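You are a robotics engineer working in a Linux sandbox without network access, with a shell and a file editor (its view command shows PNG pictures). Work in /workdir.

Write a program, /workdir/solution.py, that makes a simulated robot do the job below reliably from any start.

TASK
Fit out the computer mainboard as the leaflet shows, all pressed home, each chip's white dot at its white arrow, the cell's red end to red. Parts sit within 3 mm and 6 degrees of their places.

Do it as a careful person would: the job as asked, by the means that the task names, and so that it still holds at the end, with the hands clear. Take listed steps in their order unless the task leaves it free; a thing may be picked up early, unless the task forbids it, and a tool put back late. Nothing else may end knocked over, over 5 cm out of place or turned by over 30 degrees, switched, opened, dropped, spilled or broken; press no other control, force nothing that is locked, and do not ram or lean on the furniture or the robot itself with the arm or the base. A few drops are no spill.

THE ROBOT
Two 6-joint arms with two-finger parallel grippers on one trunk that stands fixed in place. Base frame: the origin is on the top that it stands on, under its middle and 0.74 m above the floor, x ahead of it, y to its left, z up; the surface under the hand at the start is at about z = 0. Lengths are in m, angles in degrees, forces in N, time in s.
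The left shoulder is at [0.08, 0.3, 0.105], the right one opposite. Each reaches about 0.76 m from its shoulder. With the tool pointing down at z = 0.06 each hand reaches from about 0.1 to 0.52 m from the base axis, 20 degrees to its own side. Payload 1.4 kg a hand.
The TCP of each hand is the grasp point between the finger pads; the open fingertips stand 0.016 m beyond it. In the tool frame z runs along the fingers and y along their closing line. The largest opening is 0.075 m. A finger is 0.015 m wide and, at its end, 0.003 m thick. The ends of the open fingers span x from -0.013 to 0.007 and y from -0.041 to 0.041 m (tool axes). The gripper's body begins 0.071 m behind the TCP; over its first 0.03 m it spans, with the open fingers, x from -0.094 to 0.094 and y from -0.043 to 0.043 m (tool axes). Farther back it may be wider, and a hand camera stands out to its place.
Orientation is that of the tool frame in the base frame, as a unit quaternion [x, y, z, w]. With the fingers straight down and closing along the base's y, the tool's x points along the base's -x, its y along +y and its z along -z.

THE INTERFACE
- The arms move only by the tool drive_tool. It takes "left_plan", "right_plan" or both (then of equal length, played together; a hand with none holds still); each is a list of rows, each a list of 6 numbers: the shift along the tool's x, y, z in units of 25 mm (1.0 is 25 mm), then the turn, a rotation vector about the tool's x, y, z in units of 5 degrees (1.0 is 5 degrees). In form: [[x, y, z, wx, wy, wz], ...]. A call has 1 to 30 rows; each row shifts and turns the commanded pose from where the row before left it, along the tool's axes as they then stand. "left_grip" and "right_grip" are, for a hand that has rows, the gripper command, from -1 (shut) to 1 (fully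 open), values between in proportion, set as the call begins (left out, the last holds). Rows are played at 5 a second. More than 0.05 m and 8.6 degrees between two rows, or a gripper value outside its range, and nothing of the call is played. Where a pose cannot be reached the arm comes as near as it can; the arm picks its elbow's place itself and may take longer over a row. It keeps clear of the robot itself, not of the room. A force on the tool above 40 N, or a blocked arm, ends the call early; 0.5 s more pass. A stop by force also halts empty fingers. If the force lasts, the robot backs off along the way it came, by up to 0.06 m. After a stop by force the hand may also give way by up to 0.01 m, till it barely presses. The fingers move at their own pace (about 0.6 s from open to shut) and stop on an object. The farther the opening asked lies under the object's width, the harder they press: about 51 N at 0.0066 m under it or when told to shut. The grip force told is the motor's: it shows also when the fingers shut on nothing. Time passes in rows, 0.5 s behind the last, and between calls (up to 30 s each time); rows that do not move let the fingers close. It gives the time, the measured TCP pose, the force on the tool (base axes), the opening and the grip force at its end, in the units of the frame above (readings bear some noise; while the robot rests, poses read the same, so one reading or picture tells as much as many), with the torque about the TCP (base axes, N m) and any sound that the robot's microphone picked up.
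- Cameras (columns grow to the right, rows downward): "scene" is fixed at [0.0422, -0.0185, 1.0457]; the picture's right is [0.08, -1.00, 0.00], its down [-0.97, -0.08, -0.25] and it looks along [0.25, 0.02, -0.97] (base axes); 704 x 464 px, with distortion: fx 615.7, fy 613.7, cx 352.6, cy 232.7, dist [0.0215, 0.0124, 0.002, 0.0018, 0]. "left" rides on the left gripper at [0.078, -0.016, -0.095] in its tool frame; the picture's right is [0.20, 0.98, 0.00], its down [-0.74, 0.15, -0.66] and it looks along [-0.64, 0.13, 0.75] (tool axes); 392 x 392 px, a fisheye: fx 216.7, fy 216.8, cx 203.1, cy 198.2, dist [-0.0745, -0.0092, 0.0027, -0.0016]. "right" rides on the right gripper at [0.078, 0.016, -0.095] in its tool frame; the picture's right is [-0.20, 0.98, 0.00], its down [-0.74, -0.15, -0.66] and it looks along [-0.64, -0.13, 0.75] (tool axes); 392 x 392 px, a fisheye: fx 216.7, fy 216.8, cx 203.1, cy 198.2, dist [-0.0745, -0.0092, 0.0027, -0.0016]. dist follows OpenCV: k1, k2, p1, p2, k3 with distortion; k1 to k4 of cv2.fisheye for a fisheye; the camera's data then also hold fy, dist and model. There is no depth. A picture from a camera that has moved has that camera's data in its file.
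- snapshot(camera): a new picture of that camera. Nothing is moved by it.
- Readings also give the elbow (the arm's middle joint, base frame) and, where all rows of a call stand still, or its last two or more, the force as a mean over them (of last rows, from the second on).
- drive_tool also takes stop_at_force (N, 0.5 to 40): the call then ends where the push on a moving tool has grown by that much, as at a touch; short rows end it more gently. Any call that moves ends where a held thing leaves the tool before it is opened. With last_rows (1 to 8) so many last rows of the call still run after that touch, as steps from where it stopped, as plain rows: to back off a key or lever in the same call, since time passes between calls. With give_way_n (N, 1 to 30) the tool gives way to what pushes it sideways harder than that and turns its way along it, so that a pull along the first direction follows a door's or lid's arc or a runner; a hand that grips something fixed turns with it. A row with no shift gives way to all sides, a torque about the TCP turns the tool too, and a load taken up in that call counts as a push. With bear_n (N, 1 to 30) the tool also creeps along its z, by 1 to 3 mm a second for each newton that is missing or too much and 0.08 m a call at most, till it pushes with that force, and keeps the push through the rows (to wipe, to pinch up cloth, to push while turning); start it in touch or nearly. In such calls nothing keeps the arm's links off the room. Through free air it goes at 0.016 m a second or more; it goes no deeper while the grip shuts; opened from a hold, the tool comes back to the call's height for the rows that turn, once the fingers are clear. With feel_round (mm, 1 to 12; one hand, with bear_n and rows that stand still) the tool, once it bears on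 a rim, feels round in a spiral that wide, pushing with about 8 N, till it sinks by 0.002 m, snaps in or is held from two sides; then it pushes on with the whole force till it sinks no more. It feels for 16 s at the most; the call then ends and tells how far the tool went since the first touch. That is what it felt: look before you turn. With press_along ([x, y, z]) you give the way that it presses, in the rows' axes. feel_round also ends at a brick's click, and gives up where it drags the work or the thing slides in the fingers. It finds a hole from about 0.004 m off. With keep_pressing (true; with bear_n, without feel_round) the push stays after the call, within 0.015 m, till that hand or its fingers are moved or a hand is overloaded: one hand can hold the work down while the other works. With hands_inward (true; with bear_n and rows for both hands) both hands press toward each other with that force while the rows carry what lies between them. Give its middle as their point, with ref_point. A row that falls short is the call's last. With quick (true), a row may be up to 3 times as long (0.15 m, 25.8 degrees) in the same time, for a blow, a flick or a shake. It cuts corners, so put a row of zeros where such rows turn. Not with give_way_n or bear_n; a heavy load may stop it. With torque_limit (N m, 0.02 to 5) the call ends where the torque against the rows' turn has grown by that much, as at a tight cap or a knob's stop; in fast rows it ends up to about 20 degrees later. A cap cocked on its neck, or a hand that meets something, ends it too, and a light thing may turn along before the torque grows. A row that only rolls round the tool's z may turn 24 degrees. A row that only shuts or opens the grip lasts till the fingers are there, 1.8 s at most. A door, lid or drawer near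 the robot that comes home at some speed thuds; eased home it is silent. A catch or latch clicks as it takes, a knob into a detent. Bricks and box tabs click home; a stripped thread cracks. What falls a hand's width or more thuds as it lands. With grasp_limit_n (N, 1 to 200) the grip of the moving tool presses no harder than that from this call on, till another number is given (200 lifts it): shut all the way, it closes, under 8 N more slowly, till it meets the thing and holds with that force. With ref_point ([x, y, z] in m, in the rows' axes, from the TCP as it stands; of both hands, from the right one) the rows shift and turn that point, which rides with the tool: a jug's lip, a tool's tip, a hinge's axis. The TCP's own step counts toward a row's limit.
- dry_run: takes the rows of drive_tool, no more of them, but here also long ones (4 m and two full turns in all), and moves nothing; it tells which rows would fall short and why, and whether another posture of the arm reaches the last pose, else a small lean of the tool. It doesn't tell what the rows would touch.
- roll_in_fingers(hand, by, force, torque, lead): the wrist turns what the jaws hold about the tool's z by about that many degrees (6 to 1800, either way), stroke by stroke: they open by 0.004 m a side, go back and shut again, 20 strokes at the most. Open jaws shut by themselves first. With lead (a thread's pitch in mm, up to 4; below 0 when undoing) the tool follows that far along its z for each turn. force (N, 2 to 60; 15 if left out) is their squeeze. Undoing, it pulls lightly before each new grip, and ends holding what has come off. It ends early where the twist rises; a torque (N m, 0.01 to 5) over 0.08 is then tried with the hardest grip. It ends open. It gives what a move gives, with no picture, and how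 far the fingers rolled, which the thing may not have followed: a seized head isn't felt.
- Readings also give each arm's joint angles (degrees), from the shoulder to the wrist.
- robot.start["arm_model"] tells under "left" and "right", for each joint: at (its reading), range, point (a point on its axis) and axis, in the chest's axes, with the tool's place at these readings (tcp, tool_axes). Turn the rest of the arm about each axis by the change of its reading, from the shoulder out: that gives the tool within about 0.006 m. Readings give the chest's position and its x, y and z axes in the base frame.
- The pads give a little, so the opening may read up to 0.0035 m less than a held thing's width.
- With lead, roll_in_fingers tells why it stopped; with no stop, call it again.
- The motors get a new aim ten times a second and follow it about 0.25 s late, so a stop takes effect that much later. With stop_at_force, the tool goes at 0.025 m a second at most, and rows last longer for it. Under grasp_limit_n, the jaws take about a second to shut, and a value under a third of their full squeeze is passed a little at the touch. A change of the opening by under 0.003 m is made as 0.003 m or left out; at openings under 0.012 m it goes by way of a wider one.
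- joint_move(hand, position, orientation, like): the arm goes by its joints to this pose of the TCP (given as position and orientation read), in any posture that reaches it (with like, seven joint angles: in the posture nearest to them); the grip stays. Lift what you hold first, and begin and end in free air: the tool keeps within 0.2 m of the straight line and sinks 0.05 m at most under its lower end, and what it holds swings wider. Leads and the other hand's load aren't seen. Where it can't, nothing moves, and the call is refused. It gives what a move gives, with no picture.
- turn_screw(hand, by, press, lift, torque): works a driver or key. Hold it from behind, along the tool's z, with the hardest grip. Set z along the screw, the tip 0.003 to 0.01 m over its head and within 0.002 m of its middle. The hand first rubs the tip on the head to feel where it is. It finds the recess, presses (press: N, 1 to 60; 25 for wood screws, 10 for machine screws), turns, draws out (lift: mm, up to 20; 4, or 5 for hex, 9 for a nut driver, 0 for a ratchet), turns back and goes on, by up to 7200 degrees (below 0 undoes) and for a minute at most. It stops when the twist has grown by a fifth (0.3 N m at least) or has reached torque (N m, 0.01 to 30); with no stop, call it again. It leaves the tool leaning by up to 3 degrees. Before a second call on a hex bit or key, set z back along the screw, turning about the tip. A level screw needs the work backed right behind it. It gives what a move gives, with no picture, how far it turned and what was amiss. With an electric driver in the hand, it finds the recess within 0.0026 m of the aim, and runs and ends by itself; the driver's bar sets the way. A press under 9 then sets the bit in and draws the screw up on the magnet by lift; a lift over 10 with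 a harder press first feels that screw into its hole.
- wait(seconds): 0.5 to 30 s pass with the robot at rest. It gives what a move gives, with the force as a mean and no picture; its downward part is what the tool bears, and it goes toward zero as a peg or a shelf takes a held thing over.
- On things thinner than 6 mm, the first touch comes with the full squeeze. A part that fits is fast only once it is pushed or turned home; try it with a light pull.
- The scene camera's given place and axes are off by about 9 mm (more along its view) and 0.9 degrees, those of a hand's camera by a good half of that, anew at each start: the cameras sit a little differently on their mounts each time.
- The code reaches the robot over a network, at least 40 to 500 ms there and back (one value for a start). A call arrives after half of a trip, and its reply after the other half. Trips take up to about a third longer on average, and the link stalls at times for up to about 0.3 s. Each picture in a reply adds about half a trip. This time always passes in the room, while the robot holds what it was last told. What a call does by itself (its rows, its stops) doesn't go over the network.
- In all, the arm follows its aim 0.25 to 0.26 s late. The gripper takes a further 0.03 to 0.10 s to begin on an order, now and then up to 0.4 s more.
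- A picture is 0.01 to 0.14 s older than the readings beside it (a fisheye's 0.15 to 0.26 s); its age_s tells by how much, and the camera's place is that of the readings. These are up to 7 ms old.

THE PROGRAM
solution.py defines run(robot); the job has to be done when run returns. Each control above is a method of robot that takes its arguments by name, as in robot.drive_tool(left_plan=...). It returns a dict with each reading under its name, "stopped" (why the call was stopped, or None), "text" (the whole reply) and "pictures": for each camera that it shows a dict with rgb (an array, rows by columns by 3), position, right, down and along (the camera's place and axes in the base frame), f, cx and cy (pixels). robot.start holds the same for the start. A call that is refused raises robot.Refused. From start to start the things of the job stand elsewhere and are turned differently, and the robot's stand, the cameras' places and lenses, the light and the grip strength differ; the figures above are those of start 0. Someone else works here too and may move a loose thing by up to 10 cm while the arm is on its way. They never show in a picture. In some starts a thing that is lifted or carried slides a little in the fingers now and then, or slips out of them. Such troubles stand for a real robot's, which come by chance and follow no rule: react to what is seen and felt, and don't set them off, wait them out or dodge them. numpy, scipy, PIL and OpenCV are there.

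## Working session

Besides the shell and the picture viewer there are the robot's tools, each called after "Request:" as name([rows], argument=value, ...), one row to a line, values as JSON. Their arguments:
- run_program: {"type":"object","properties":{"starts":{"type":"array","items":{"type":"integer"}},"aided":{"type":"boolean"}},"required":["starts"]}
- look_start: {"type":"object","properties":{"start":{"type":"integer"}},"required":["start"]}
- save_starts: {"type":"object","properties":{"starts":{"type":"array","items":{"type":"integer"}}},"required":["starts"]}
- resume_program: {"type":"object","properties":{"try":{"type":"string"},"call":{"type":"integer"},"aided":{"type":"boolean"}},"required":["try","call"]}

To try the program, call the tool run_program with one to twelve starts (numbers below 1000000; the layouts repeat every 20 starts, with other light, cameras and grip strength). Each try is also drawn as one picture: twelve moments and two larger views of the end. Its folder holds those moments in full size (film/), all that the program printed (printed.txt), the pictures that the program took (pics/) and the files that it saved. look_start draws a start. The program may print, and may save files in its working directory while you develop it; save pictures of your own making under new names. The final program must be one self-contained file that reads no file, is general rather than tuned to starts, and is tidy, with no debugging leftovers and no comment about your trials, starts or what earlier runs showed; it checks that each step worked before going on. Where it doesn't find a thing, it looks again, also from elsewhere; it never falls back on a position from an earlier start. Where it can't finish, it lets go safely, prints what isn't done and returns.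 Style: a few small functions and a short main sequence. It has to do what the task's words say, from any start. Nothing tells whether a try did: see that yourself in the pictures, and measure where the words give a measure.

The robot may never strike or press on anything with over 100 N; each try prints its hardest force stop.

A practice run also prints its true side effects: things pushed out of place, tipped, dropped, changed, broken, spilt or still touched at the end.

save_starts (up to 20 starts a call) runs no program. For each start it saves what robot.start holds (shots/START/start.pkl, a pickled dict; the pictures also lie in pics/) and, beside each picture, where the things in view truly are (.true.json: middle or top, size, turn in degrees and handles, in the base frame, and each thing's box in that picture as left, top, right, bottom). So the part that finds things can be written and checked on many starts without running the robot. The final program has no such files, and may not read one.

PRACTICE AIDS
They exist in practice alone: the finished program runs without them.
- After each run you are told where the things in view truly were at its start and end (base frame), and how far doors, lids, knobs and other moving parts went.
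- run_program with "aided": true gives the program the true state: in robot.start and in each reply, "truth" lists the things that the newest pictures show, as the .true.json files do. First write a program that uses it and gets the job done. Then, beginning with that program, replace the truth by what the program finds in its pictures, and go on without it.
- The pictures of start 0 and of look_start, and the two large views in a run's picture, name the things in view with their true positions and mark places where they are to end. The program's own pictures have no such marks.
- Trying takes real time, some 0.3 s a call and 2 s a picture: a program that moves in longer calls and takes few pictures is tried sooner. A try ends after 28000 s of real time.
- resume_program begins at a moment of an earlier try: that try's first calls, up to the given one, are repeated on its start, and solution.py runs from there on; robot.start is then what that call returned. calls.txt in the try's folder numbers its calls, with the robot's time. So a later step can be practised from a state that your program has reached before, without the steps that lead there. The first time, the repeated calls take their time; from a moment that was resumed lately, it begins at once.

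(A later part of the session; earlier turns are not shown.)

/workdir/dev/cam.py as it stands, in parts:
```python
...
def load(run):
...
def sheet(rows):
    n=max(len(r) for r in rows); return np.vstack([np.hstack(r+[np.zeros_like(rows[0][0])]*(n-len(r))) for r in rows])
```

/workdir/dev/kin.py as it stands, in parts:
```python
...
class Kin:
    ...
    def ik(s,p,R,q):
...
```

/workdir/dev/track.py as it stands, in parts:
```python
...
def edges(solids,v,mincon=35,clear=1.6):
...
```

View /workdir/tmp/a.png

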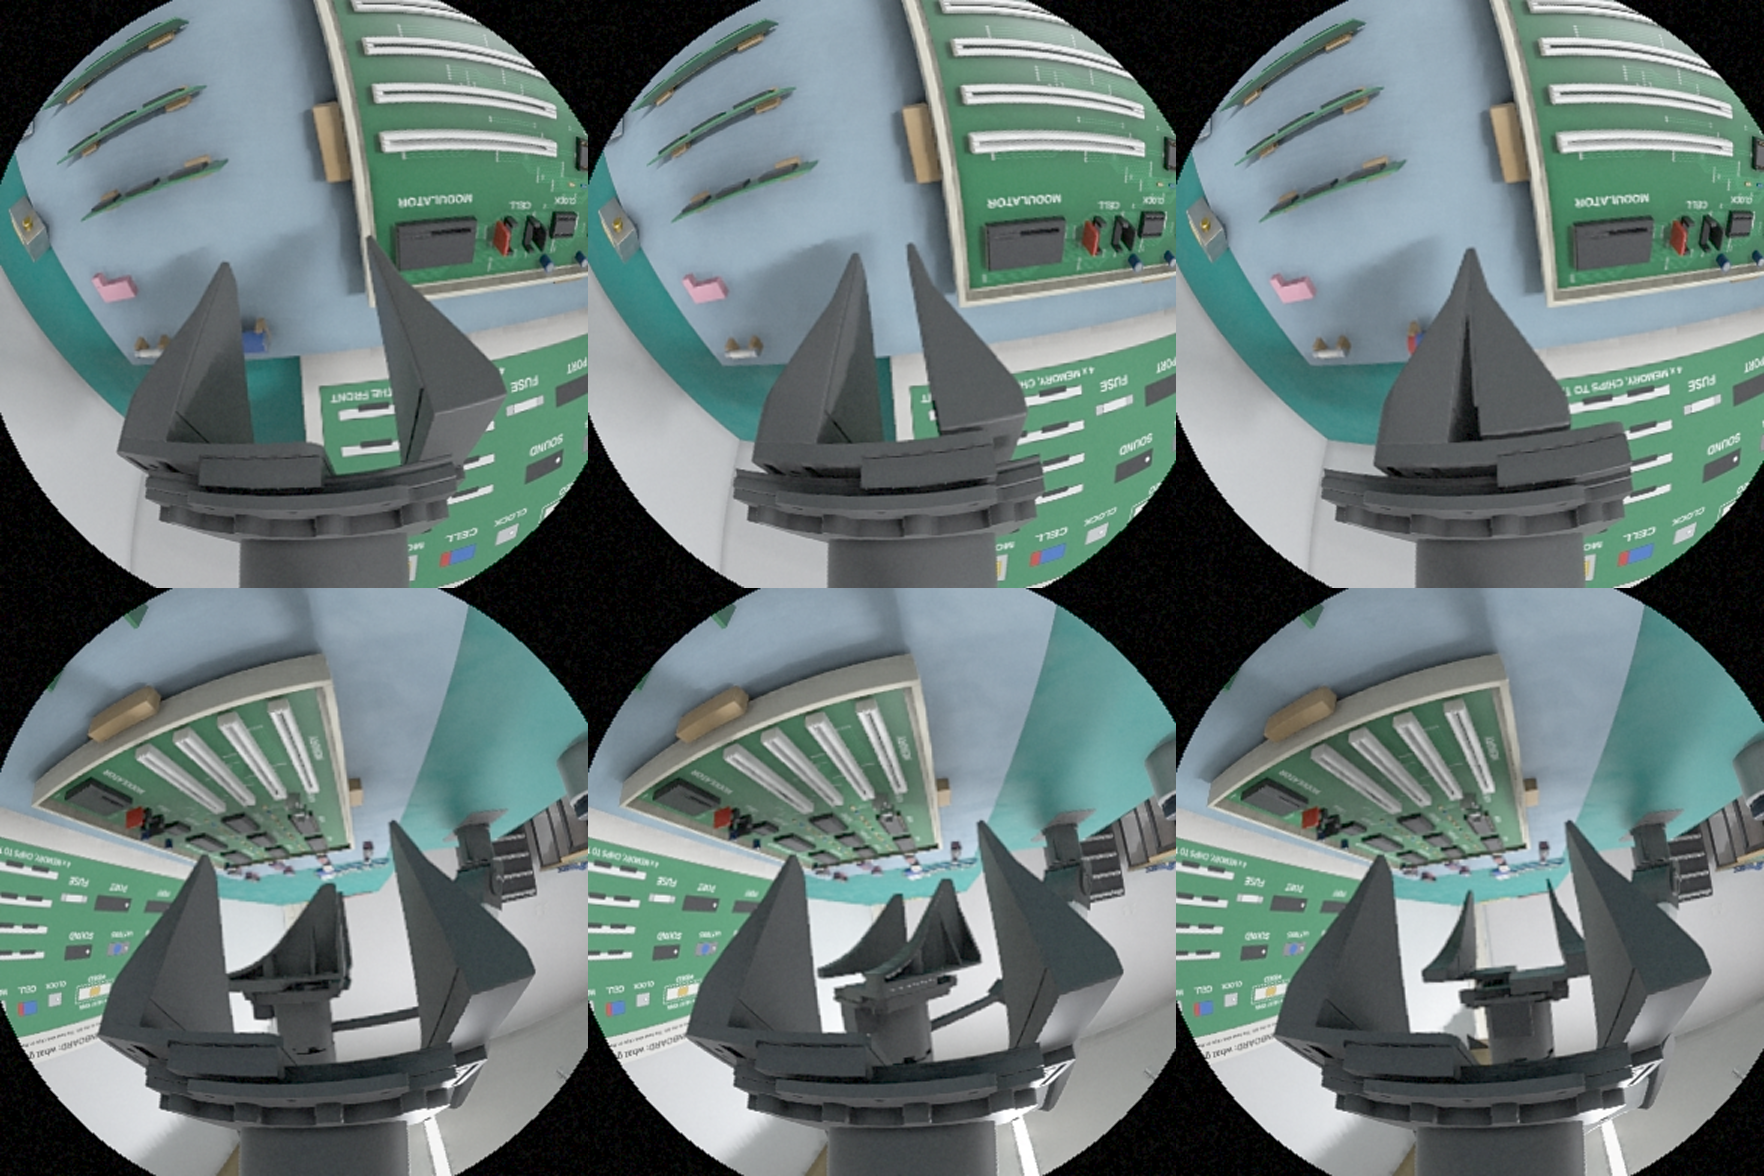

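```bash
cd /workdir; python - <<'EOF'
import sys; sys.path.insert(0,'dev')
from cam import *
V=load('005_start14')
def crop(v,x,y,w,h,s): return cv2.resize((255*(v['rgb'][y:y+h,x:x+w,::-1]/255.)**0.55).astype(np.uint8),None,fx=s,fy=s,interpolation=cv2.INTER_LANCZOS4)
a=[crop(v,130,140,140,100,6) for v in (V[-20],V[-17])]
b=[crop(v,130,140,140,100,6) for v in (V[-19],V[-18])]
c=[crop(v,140,185,140,100,6) for v in (V[-16],V[-2])]
cv2.imwrite('tmp/a.png',sheet([a,b,c]))
EOF
```

```text
(no output)
```

View /workdir/tmp/a.png

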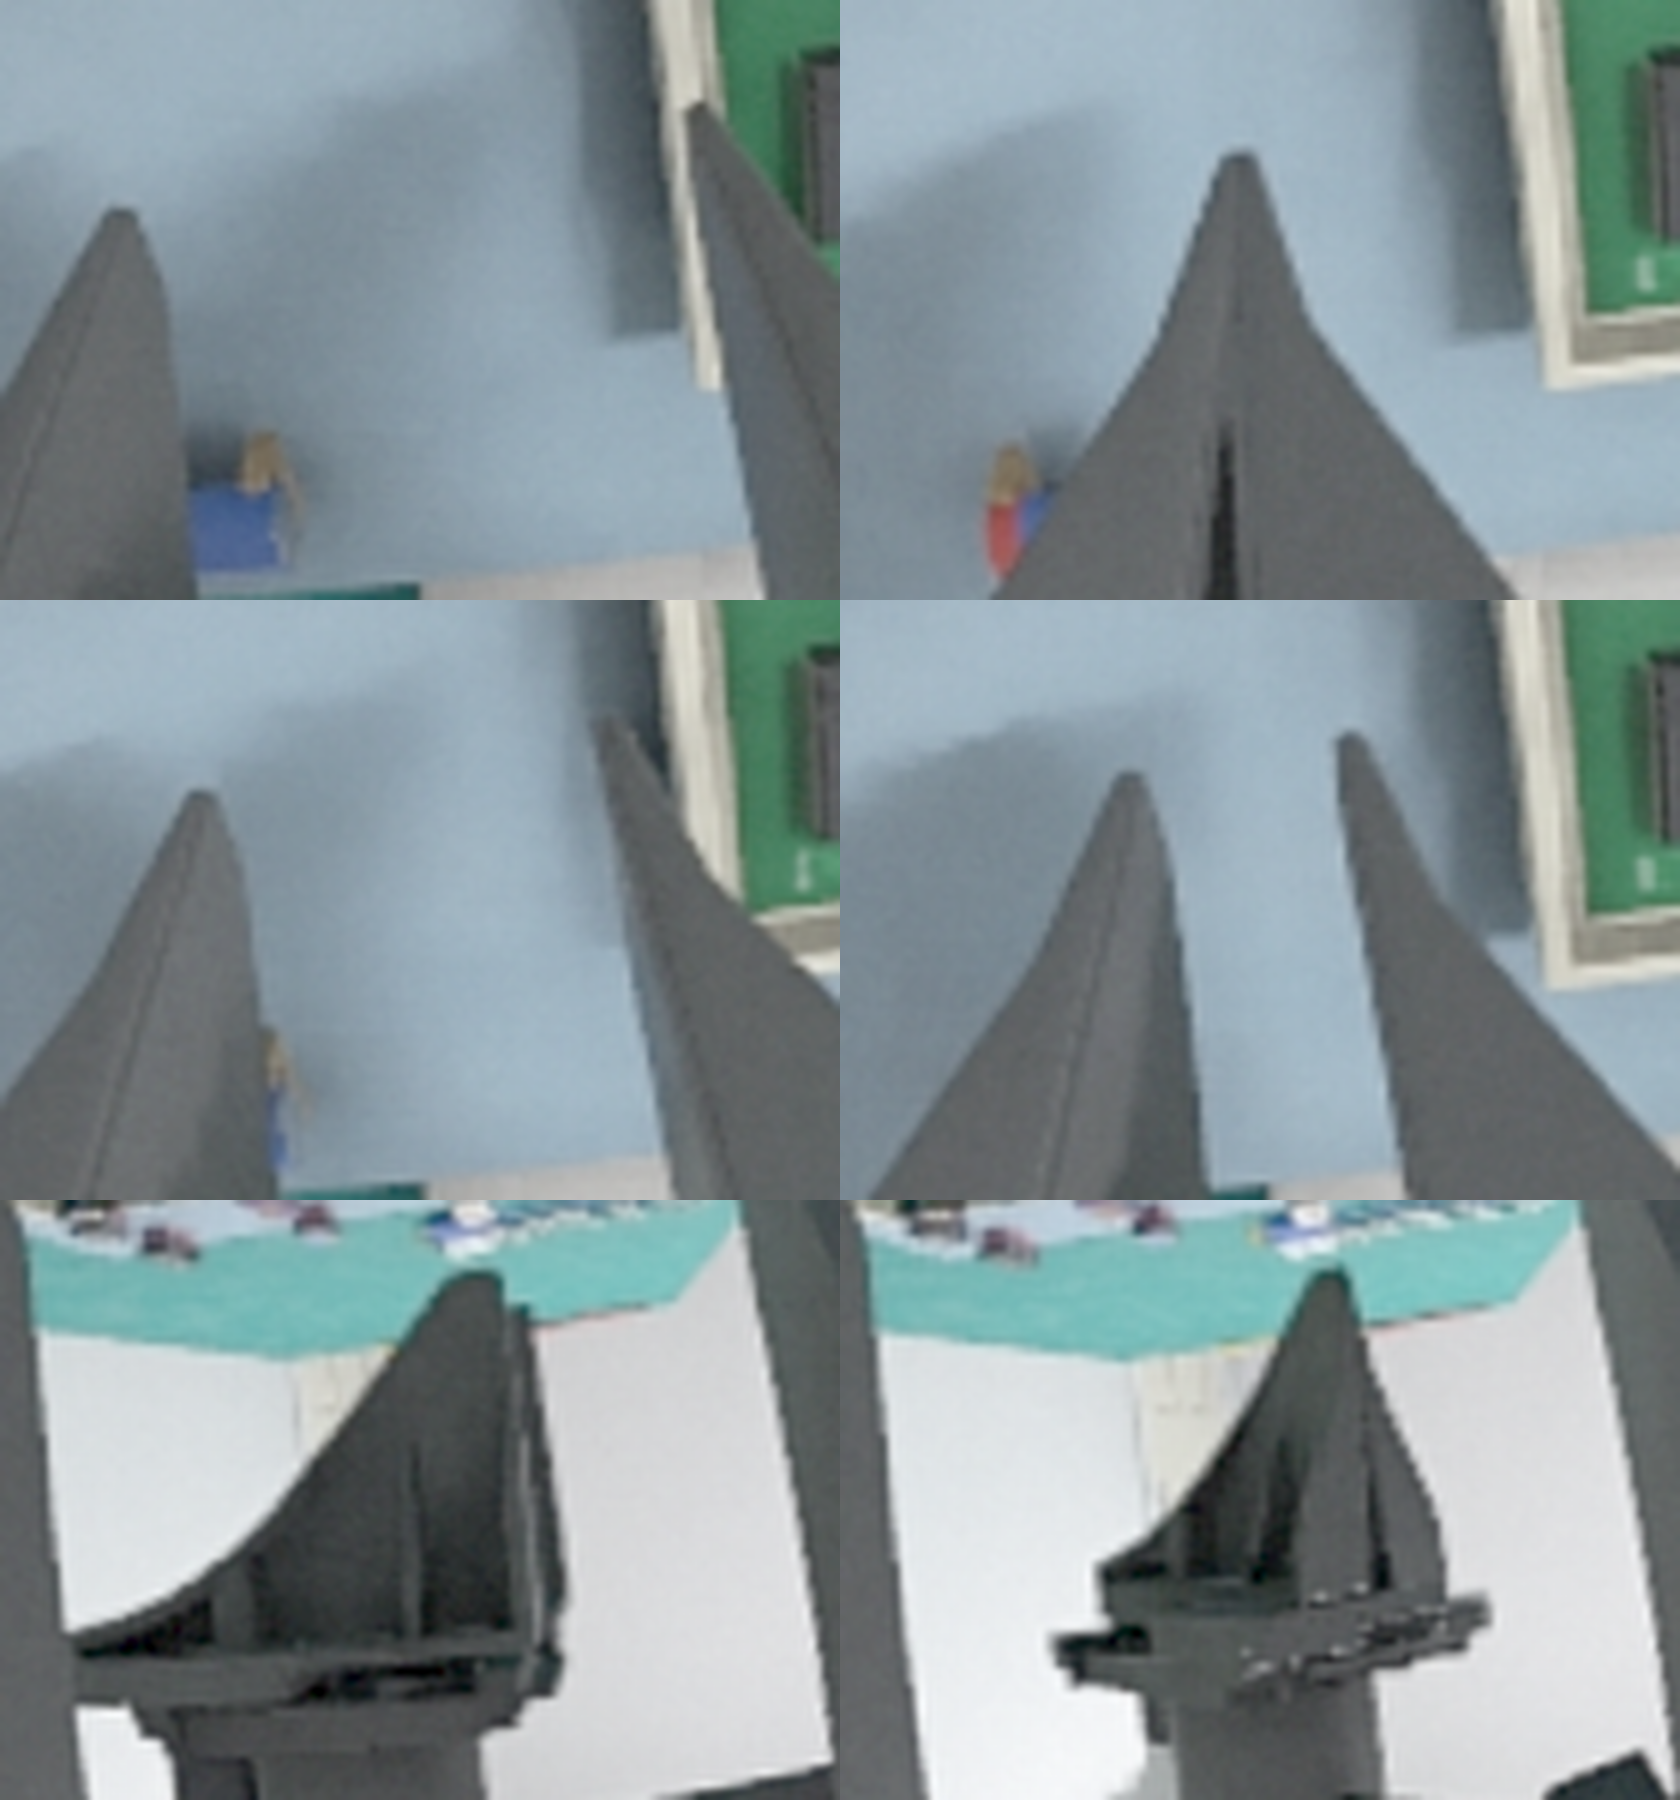

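```bash
mkdir -p /workdir/src; cd /workdir/src; cat > a_geom.py <<'EOF'
"""Fits out the mainboard: finds board and parts with the hand cameras, sets each part in and presses it home.

Lengths are in mm and angles in degrees. Poses are 4 x 4 matrices in the board's frame: origin on the table
under the board's middle, x to the back, y to the left, z up.
"""
from itertools import product

import cv2
import numpy as np
from numpy.linalg import inv, norm
from scipy.spatial import ConvexHull
from scipy.spatial.transform import Rotation


class Trouble(Exception):
    """A step did not work."""


# ---------------------------------------------------------------- poses and shapes

def poses(steps):
    """Poses from rows of shift and rotation vector."""
    steps = np.asarray(steps, float)
    T = np.zeros(steps.shape[:-1] + (4, 4))
    T[..., :3, :3] = Rotation.from_rotvec(np.radians(steps[..., 3:])).as_matrix()
    T[..., :3, 3], T[..., 3, 3] = steps[..., :3], 1
    return T


def pose(x=0, y=0, z=0, rx=0, ry=0, rz=0):
    return poses([x, y, z, rx, ry, rz])


def step(A, B):
    """Shift and rotation vector that lead from pose A to pose B, in A's axes."""
    T = inv(A) @ B
    return np.r_[T[:3, 3], Rotation.from_matrix(T[:3, :3]).as_rotvec(degrees=True)]


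def carry(T, points):
    return points @ np.swapaxes(T[..., :3, :3], -1, -2) + T[..., None, :3, 3]


class Solid:
    """A convex piece of one colour; its edges are sampled every `pitch` mm (0: not at all)."""

    def __init__(self, corners, colour, pitch=2.0):
        self.corners, self.colour = np.array(corners, float), np.array(colour, float)
        self.hull = ConvexHull(self.corners)
        self.planes = self.hull.equations[np.unique(self.hull.equations.round(4) + 0.0, axis=0, return_index=True)[1]]
        self.middle = self.corners.mean(0)
        self.radius = norm(self.corners - self.middle, axis=1).max()
        on = abs(self.corners @ self.planes[:, :3].T + self.planes[:, 3]) < 1e-3
        samples = []
        for i, j in zip(*np.nonzero(np.triu(on.astype(int) @ on.T >= 2, 1))):
            along = self.corners[j] - self.corners[i]
            length = norm(along)
            if pitch and length > 1.2:
                n = max(1, int((length - 1.5) / pitch))
                samples += [np.r_[self.corners[i] + along * (0.5 + (k - (n - 1) / 2) * pitch / length), along / length]
                            for k in range(n)]
        self.samples = np.reshape(samples, (-1, 6))


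def box(xs, ys, zs, colour, pitch=2.0):
    """A box from three ranges; a single number stands for a range from -it to +it."""
    return Solid(list(product(*[(-r, r) if np.isscalar(r) else r for r in (xs, ys, zs)])), colour, pitch)


def ring(radius, n):
    angles = (np.arange(n) + 0.5) * 2 * np.pi / n
    return zip(radius * np.cos(angles), radius * np.sin(angles))


def disc(x, y, zs, radius, colour, pitch=1.5):
    return Solid([(x + a, y + b, z) for a, b in ring(radius * 1.03, 8 if radius < 3 else 12) for z in zs], colour, pitch)


def rod(ys, radius, colour, pitch=1.5):
    return Solid([(a, y, b) for a, b in ring(radius * 1.01, 16) for y in ys], colour, pitch)


class Thing:
    """Solids that move together, at the pose T (None while it isn't known)."""

    def __init__(self, solids, T=None):
        self.solids, self.T = solids, T
        self.corners = np.vstack([s.corners for s in solids])
        self.samples = np.vstack([s.samples for s in solids])
        self.colours = np.vstack([np.tile(s.colour, (len(s.samples), 1)) for s in solids])


def cast(things, eye, rays):
    """Distance to, and colour of, the first solid on each ray."""
    depth, colour = np.full(len(rays), 1e4), np.full((len(rays), 3), np.nan)
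    for thing in things:
        origin, ways = (eye - thing.T[:3, 3]) @ thing.T[:3, :3], rays @ thing.T[:3, :3]
        for solid in thing.solids:
            to = solid.middle - origin
            cone = to @ to - solid.radius ** 2
            i = np.flatnonzero(ways @ to > np.sqrt(cone)) if cone > 0 else np.arange(len(rays))
            if len(i):
                slope = solid.planes[:, :3] @ ways[i].T + 1e-12
                reach = -(solid.planes[:, :3] @ origin + solid.planes[:, 3])[:, None] / slope
                enter, leave = np.where(slope < 0, reach, -1e9).max(0), np.where(slope > 0, reach, 1e9).min(0)
                hit = (enter < leave) & (enter > 0) & (enter < depth[i])
                depth[i[hit]], colour[i[hit]] = enter[hit], solid.colour
    return depth, colour


EOF
cat > c_vision.py <<'EOF'
# ---------------------------------------------------------------- pictures

class View:
    """A hand camera's picture, taken from the pose T past the hand's own parts."""

    def __init__(self, picture, T, hand):
        self.rgb, self.T, self.hand = picture['rgb'].astype(np.float32), T, hand
        self.focal, self.centre = np.array([picture['f'], picture['fy']]), np.array([picture['cx'], picture['cy']])
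        self.bend = np.r_[picture['dist'][3::-1], 1]

    def pixels(self, local):
        """Where points, given in the camera's axes, show in the picture."""
        off_axis = np.hypot(local[..., 0], local[..., 1]) + 1e-9
        angle = np.minimum(np.arctan2(off_axis, local[..., 2]), 1.4)
        return local[..., :2] * (angle * np.polyval(self.bend, angle ** 2) / off_axis)[..., None] * self.focal + self.centre

    def project(self, points):
        return self.pixels(carry(inv(self.T), points))

    def rays(self, pixels):
        flat = (pixels - self.centre) / self.focal
        radius, angles = norm(flat, axis=-1, keepdims=True) + 1e-9, np.linspace(0, 1.4, 500)
        angle = np.interp(radius, angles * np.polyval(self.bend, angles ** 2), angles)
        return np.concatenate([flat * np.sin(angle) / radius, np.cos(angle)], -1) @ self.T[:3, :3].T

    def shows(self, pixels):
        return ((norm((pixels - self.centre) / self.focal, axis=-1) < 0.93)
                & (pixels > 6).all(-1) & (pixels < np.array(self.rgb.shape[1::-1]) - 7).all(-1))


def sample(image, pixels, how=cv2.INTER_LINEAR):
    return cv2.remap(image, pixels.astype(np.float32), None, how)


def outline(view, targets, scene):
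    """The targets' edge points that should show in the view: places, pixels, normals and colour steps."""
    points = np.vstack([carry(t.T, t.samples[:, :3]) for t in targets])
    along = np.vstack([t.samples[:, 3:] @ t.T[:3, :3].T for t in targets])
    own = np.vstack([t.colours for t in targets])
    pixels = view.project(points)
    tangent = view.project(points + 0.1 * along) - pixels
    keep = view.shows(pixels) & (norm(tangent, axis=1) > 0.04)
    points, own, pixels, tangent = points[keep], own[keep], pixels[keep], tangent[keep]
    normal = tangent[:, ::-1] * [-1, 1] / norm(tangent, axis=1, keepdims=True)
    beside = pixels[:, None] + normal[:, None] * np.array([-1.6, -0.25, 0.25, 1.6])[:, None]
    depth, colour = cast(scene + view.hand, view.T[:3, 3], view.rays(beside).reshape(-1, 3))
    depth, colour = depth.reshape(-1, 4) - norm(points - view.T[:3, 3], axis=1)[:, None], colour.reshape(-1, 4, 3)
    change = colour[:, 2] - colour[:, 1]
    contrast = norm(change, axis=1)
    mine = ((colour[:, 1:3] == own[:, None]).all(2) & (abs(depth[:, 1:3]) < 3)).any(1) & (depth[:, 1:3].min(1) > -3)
    keep = mine & (contrast > 35) & (norm(colour[:, [0, 3]] - colour[:, [1, 2]], axis=2).max(1) < 0.3 * contrast)
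    return points[keep], pixels[keep], normal[keep], change[keep]


def agreement(gradient, change, penalty):
    """How much of a colour gradient goes the way of the expected colour step."""
    along = (gradient * change).sum(-1) / norm(change, axis=-1)
    return along - penalty * np.sqrt(np.maximum((gradient ** 2).sum(-1) - along ** 2, 0))


def measure(view, pixels, normal, change, reach):
    """How far along its normal each edge really lies, and how clearly it shows."""
    offsets = np.arange(-reach - 2.5, reach + 2.6, 0.5)
    line = pixels[:, None] + normal[:, None] * offsets[:, None]
    profile = np.mean([sample(view.rgb, line + k * normal[:, None, ::-1] * [1, -1], cv2.INTER_CUBIC) for k in (-1, 0, 1)], 0)
    taps = np.arange(-4, 5)[None] * 0.5
    kernel = taps * np.exp(-taps ** 2)
    kernel /= (kernel * taps).sum()
    offsets, change = offsets[4:-4], change[:, None]
    clear = agreement(cv2.filter2D(profile, -1, kernel)[:, 4:-4], change, 0.7)
    steep = agreement(cv2.filter2D(np.maximum(profile / 255, 0) ** 2.2, -1, kernel)[:, 4:-4], change, 0)
    peak = (steep[:, 1:-1] >= steep[:, :-2]) & (steep[:, 1:-1] > steep[:, 2:])
    worth = np.minimum(clear, 0.15 * norm(change, axis=2) + 0.2 * clear) * np.exp(-0.5 * (offsets / reach) ** 2)
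    worth = np.where(peak, worth[:, 1:-1], -1)
    i, j = np.arange(len(worth)), worth.argmax(1) + 1
    a, b, c = steep[i, j - 1], steep[i, j], steep[i, j + 1]
    return offsets[j] + 0.25 * (a - c) / np.minimum(a - 2 * b + c, -1e-9), np.where(worth.max(1) > 0, clear[i, j], 0)


def evolve(score, trials, spread, rounds):
    """The best of the trial steps after some rounds of crossing and shaking the best ones."""
    rng = np.random.default_rng(0)
    for k in range(rounds):
        best = trials[np.argsort(-score(trials, k))[:40]]
        a, b, c = (best[rng.integers(0, n, 700)] for n in (10, 40, 40))
        trials = np.vstack([best, a + 0.5 * (b - c) + rng.multivariate_normal(np.zeros(6), spread, 700) * 0.1 * 0.8 ** k])
    return best[0]


def rough_step(views, targets, scene, pivot, spread):
    """The step about the pivot, within the spread, that lays the targets' outline on the pictures' edges."""
    rng = np.random.default_rng(0)
    outlines = [outline(view, targets, scene) for view in views]
    blurs = (5, 4, 3, 2.5, 2, 1.5, 1.2)

    def score(trials, k):
        total = -0.02 * (trials @ inv(spread) * trials).sum(1)
        for view, (points, _, normal, change) in zip(views, outlines):
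            i = rng.permutation(len(points))[:300]
            if len(i):
                pixels = view.pixels(carry(inv(view.T) @ pivot @ poses(trials) @ inv(pivot), points[i]))
                soft = cv2.GaussianBlur(view.rgb, (0, 0), blurs[k])
                gradient = (sample(soft, pixels + normal[i]) - sample(soft, pixels - normal[i])) * blurs[k] / 2
                total += np.clip(agreement(gradient, change[i], 0.5), 0, 12).mean(1)
        return total

    return evolve(score, rng.multivariate_normal(np.zeros(6), spread, 3000), spread, len(blurs))


def align(views, targets, scene, pivot, spread, rough=False):
    """Fit the targets to the edges in the views, by one step about the pivot with the given covariance.

    Gives the step, its remaining covariance, and the share and number of the edge points that then fit.
    """
    before = [t.T for t in targets]
    total = rough_step(views, targets, scene, pivot, spread) if rough else np.zeros(6)
    left, fits = spread, np.zeros(0, bool)
    for reach in (4, 3, 2, 2):
        moved = pivot @ poses(total)
        for target, T in zip(targets, before):
            target.T = moved @ inv(pivot) @ T
        rows = []
        for view in views:
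            points, pixels, normal, change = outline(view, targets, scene)
            if len(points):
                shifted = view.project(carry(pivot @ poses(total + 0.01 * np.eye(6)) @ inv(moved), points))
                rows.append(np.c_[((shifted - pixels) * normal).sum(2).T / 0.01,
                                  np.transpose(measure(view, pixels, normal, change, reach))])
        if not rows:
            break
        slopes, off, clear = np.vstack(rows)[:, :6], *np.vstack(rows)[:, 6:].T
        more = np.zeros(6)
        for width in reach * np.array([1, 0.5, 0.3, 0.2]):
            weight = np.clip(clear / 12, 0, 1) ** 2 / (1 + ((off - slopes @ more) / width) ** 2) ** 2
            left = inv(slopes.T @ (slopes * weight[:, None]) + inv(spread))
            more = left @ (slopes.T @ (weight * off) - inv(spread) @ total)
        total, fits = total + more, (abs(off - slopes @ more) < 0.7) & (clear > 3)
    for target, T in zip(targets, before):
        target.T = T
    return total, left, fits.sum() / max(len(fits), 1), fits.sum()


def spread_of(*sigmas):
    return np.diag(np.square(sigmas, dtype=float))


EOF
```

```text
(no output)
```

```bash
cd /workdir; python - <<'EOF'
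import sys; sys.path.insert(0,'dev')
from cam import *; from kin import Kin
np.set_printoptions(precision=2)
for run,side in (('005_start14','right'),):
    st=pickle.load(open('shots/%s/start.pkl'%run.split('start')[1],'rb')); K=Kin(st,side)
    L=pickle.load(open(f'runs/{run}/log.pkl','rb')); q0=None
    for e in L:
        if e['kind']=='move' and e['side']==side:
            r=e['r']; qs=np.radians(r[side+'_joint angles'])[K.use]
            q=K.ik(np.array(r[side+'_position']),Rot.from_quat(r[side+'_orientation']).as_matrix(),qs); c=K.ik(e['cp'],e['cR'],qs)
            if q0 is not None: print(np.degrees(c-q0).round(1),np.degrees(c-q), (e['cp']-r[side+'_position'])*1000, r.get(side+'_mean force'))
            q0=c
EOF
```

```text
[-22.    0.5  -1.7   1.2   0.  -22. ] [-0.28  0.31 -0.17 -0.   -0.19 -0.44] [ 1.  -0.7 -0.8] [-2.93, -0.36, -1.45]
[ 36.5  12.3 -16.8   4.5  -0.   36.5] [-0.04 -0.12  0.2   0.04  0.23  0.12] [-0.2 -1.4  0. ] [-2.36, -2.53, -1.49]
[ -7.4  25.  -34.    8.9  -0.   -7.4] [ 0.01 -0.17  0.05  0.23  0.13 -0.16] [-0.5 -0.9  1.2] [-4.38, -3.15, -1.84]
[  4.7  11.4 -18.9   7.5   0.    4.7] [ 0.23  0.4  -0.57  0.28  0.12  0.31] [-0.7  1.5 -0.6] [-4.87, -4.83, -1.87]
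[ 12.7 -12.2  21.5  -9.2  -0.   12.7] [ 0.05 -0.86  0.84 -0.64  0.24  0.21] [ 0.  -0.4  2.3] [3.57, 5.18, 1.26]
[ -4.9 -12.2  19.2  -7.1   0.   -4.9] [ 0.01 -0.73  0.5  -0.21  0.16 -0.15] [-0.2 -1.   2.4] [1.56, 2.04, 0.2]
[ -3.4  12.8 -27.2  14.4   0.   -3.4] [-0.19 -0.67  1.63 -0.84  0.22 -0.36] [ 0.2 -3.1 -2. ] [-3.99, -3.8, -1.98]
[  2.   -8.7  20.9 -12.2   0.  -43. ] [ 0.18 -0.3   0.19 -0.15  0.04 -0.1 ] [-0.8  0.9  1.2] [0.75, 0.72, -0.2]
[ 7.3  5.6 -8.9  3.3  0.   7.3] [ 0.14  0.83 -1.44  0.72  0.02  0.22] [0.6 2.7 0.4] [-2.83, -4.8, -1.31]
[-10.7  14.  -24.2  10.2  -0.   79.3] [-0.13 -0.22  0.69 -0.46 -0.    0.16] [ 0.4 -0.8 -1.2] [-3.4, -3.7, -1.38]
[-6.2 -7.1 12.7 -5.6  0.  -6.2] [ 0.1  -1.32  1.37 -0.66 -0.05 -0.13] [-1.8 -0.5  3.6] [1.96, 1.44, 0.4]
[ -3.4 -17.6  28.2 -10.7  -0.   41.6] [-0.07 -0.39  0.17 -0.19  0.02  0.28] [0.5 0.  1.5] [3.56, 3.54, 0.64]
[ -3.9  10.1 -15.7   5.6   0.   -3.9] [-0.25  0.68 -1.01  0.59 -0.03 -0.48] [ 2.2 -0.9 -0.2] [-4.11, -2.42, -1.47]
[ -3.2  13.8 -23.8  10.   -0.   -3.2] [-0.24  1.18 -1.73  1.07 -0.03 -0.47] [ 1.8 -1.4 -1.4] [-6.2, -3.14, -1.85]
[ 7.8 -2.5  4.6 -2.   0.   7.8] [ 0.15  0.17 -1.24  0.65  0.02  0.27] [0.7 2.1 3.8] [2.29, 1.86, -0.12]
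[ 3.3 -5.8 10.1 -4.3  0.   3.3] [-0.03 -0.16 -1.07  0.81  0.05  0.09] [1.  0.5 5.6] [4.9, 4.04, 1.38]
[ 6.3  1.7 -3.   1.3  0.   6.3] [ 0.01  1.34 -2.04  1.27  0.07  0.13] [ 1.4  1.4 -0.9] [-2.67, -2.72, -0.47]
[ -6.8 -25.5  40.8 -35.1  15.6  -9.5] [ 0.03 -0.39  0.43 -0.32  0.5  -0.09] [ 0.3 -1.4  0.8] [2.33, 2.73, 0.58]
[10.  -3.9  4.8  2.   3.1  9.9] [ 0.4  -0.38 -0.1   0.68  0.58  0.47] [-2.  -0.5  2.6] [2.11, 1.69, 0.12]
[-10.1  10.2 -11.3  -6.2  -0.2 -11.3] [ 0.06  0.23 -0.03 -0.3   0.03 -0.2 ] [ 0.7  0.9 -1.2] [-3.34, -2.77, -0.83]
[-12.5  -2.4  -2.7  29.1 -18.6  36.5] [-0.05 -0.46  0.09  0.18 -0.31  0.18] [-1.   0.2  2.6] [1.7, 0.88, -0.06]
[-2.9  4.2 -3.7 -0.5  0.  22.1] [ 0.06  0.31 -0.19 -0.22 -0.06  0.43] [ 1.5  1.3 -1.1] [-3.81, -1.54, -1.17]
[ 14.8  12.4 -20.5   8.2  -0.  -75.2] [ 0.1   0.65 -0.92  0.63 -0.07 -0.09] [ 0.1  1.1 -0.4] [-2.05, -1.93, -0.72]
[  6.5  -3.1   5.1  -2.    0.  -63.5] [ 0.12 -0.46  0.07 -0.07  0.   -0.36] [-0.1  0.8  2.7] [3.19, 3.26, 0.92]
[-0.1  0.2 -0.3  0.1  0.  -0.1] [ 0.12 -0.35 -0.1  -0.    0.   -0.36] [0.2 1.1 2.7] None
[-0.1  0.2 -0.3  0.1 -0.  -0.1] [ 0.03 -0.16 -0.41  0.11  0.   -0.46] [1.2 1.1 2.7] None
[-0.1  0.2 -0.3  0.1  0.  -0.1] [ 0.02  0.05 -0.48  0.2   0.12 -0.3 ] [1.2 0.7 1.7] None
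[-0.1  0.2 -0.3  0.1  0.  -0.1] [-0.04  0.18 -0.41  0.23  0.   -0.2 ] [0.8 0.3 0.5] None
[-0.1  0.2 -0.3  0.1 -0.  -0.1] [-0.04  0.21 -0.25  0.16 -0.   -0.04] [ 0.4  0.  -0.3] None
[-0.1  0.2 -0.3  0.1 -0.  -0.1] [-0.09  0.2  -0.19  0.34  0.   -0.09] [ 0.  -1.  -0.4] None
[ 0.1 -0.2  0.3 -0.1 -0.   0.1] [-0.11  0.01  0.13  0.2  -0.    0.05] [-0.5 -1.6 -0.5] None
[ 0.1 -0.2  0.3 -0.1  0.   0.1] [-0.09 -0.23  0.34  0.   -0.    0.08] [-0.6 -1.4  0.2] None
[ 0.1 -0.2  0.3 -0.1 -0.   0.1] [ 0.06 -0.44  0.38 -0.17  0.11  0.14] [-0.6 -0.4  1.4] None
[ 0.1 -0.2  0.3 -0.1 -0.   0.1] [-0.01 -0.52  0.42 -0.24  0.    0.15] [-0.4 -0.4  1.7] None
[ 0.1 -0.2  0.3 -0.1  0.   0.1] [ 0.11 -0.48  0.45 -0.32  0.12  0.27] [-0.7  0.1  1.3] None
[ 0.1 -0.2  0.3 -0.1 -0.   0.1] [ 0.17 -0.72  0.81 -0.43  0.    0.33] [-1.9  0.   1.4] None
[ 0.1  0.2 -0.3  0.1 -0.   0.1] [ 0.18 -0.46  0.24 -0.12  0.12  0.34] [-1.   0.5  2.1] None
[ 0.1  0.2 -0.3  0.1 -0.   0.1] [ 0.18 -0.25 -0.1   0.01  0.12  0.35] [-0.5  1.1  2.1] None
[ 0.1  0.2 -0.3  0.1 -0.   0.1] [ 0.19 -0.09 -0.15  0.12  0.    0.35] [-1.   1.1  1.2] None
[ 0.1  0.2 -0.3  0.1 -0.   0.1] [ 0.27  0.09 -0.41  0.2   0.    0.43] [-1.   2.   1.1] None
[ 0.1  0.2 -0.3  0.1  0.   0.1] [ 0.15  0.23 -0.06  0.06  0.11  0.32] [-0.8  0.5 -1.2] None
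[ 0.1  0.2 -0.3  0.1 -0.   0.1] [ 0.25  0.43 -0.38  0.18  0.11  0.41] [-0.8  1.5 -1.2] None
[-0.1 -0.2  0.3 -0.1  0.  -0.1] [ 0.1   0.3  -0.2   0.24 -0.    0.26] [-0.9  0.3 -1.1] None
[-0.1 -0.2  0.3 -0.1  0.  -0.1] [ 0.04  0.02 -0.15  0.13  0.    0.21] [-0.3  0.3  0.5] None
[-0.1 -0.2  0.3 -0.1 -0.  -0.1] [-0.04 -0.07 -0.04  0.11 -0.    0.12] [-0.1 -0.4  0.7] None
[-0.1 -0.2  0.3 -0.1  0.  -0.1] [-0.06 -0.22 -0.13  0.12  0.    0.02] [ 0.4 -0.2  2. ] None
[-0.1 -0.2  0.3 -0.1  0.  -0.1] [-0.   -0.49  0.26 -0.12  0.12 -0.  ] [ 0.  -0.5  2.2] None
[-0.1 -0.2  0.3 -0.1 -0.  -0.1] [-0.1  -0.68  0.57 -0.23  0.12 -0.1 ] [ 0.  -1.5  2.2] None
[-0.  -0.  -0.2  0.2  0.  -0. ] [-0.11 -0.53  0.15  0.15  0.   -0.11] [-0.1 -1.3  3. ] None
[-0.  -0.  -0.2  0.2  0.  -0. ] [-0.05 -0.62  0.09  0.19  0.12 -0.05] [-0.1 -1.1  3.9] None
[-0.  -0.  -0.2  0.2 -0.  -0. ] [-0.07 -0.6  -0.09  0.23  0.   -0.07] [ 0.2 -0.6  4.4] None
[ 0.   0.  -0.2  0.2 -0.   0. ] [-0.08 -0.47  0.07  0.17  0.   -0.08] [-0.1 -1.   2.9] None
[ 0.  -0.  -0.2  0.2  0.   0. ] [-0.04 -0.45  0.13  0.09  0.   -0.04] [-0.3 -0.7  2.5] None
[-0.   0.  -0.2  0.2 -0.  -0. ] [ 0.   -0.45 -0.01  0.23  0.    0.  ] [-0.5 -0.5  3.1] None
[ 0.  -0.   0.2 -0.2  0.   0. ] [-0.06 -0.45  0.18  0.04  0.   -0.06] [-0.2 -0.8  2.3] None
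[ 0.  -0.   0.2 -0.2  0.   0. ] [-0.05 -0.53  0.49 -0.19  0.   -0.05] [-0.4 -1.   1.5] None
[-0.   0.   0.2 -0.2 -0.  -0. ] [-0.02 -0.37  0.17 -0.02  0.   -0.02] [-0.2 -0.4  1.8] None
[ 0.   0.   0.2 -0.2  0.   0. ] [-0.09 -0.6   0.41 -0.27  0.   -0.09] [ 0.3 -0.7  2.2] None
[-0.   0.   0.2 -0.2 -0.   0. ] [-0.08 -0.58  0.6  -0.48  0.   -0.08] [ 0.3 -0.6  1.2] None
[-0.   0.   0.2 -0.2 -0.  -0. ] [-0.09 -0.37  0.15 -0.24  0.   -0.09] [ 0.9 -0.1  1.7] None
[-25.4  -4.6   8.4  -3.8  -0.   64.6] [-0.28 -0.47  0.44 -0.26 -0.14  0.29] [ 0.  -1.3  1.1] [3.65, 1.74, 0.03]
[ 0.  0. -0.  0.  0.  0.] [-0.2  -0.27  0.13 -0.04 -0.18  0.26] [ 0.1 -0.6  1.2] [2.66, 1.09, 0.2]
[-0.  0. -0.  0.  0. -0.] [-0.22 -0.3   0.19 -0.34 -0.2   0.12] [ 1.  -0.4  0.9] [-1.09, -0.32, -0.76]
[-0. -0.  0. -0.  0. -0.] [-0.24 -0.36  0.31 -0.39 -0.2   0.11] [ 0.8 -0.6  0.8] [1.37, 0.56, -0.09]
[  2.4 -40.4  42.4 -19.2 -25.  -73.8] [-0.23 -0.08 -0.03  0.36 -0.3  -0.23] [-0.9 -0.7  0.4] [2.23, 1.56, 1.44]
[  2.9   2.3   2.6 -10.9 -14.8  -2.4] [ 0.15  0.15 -0.3   0.17 -0.17  0.  ] [-0.1  1.3  0.9] [-1.76, -0.19, 0.58]
```

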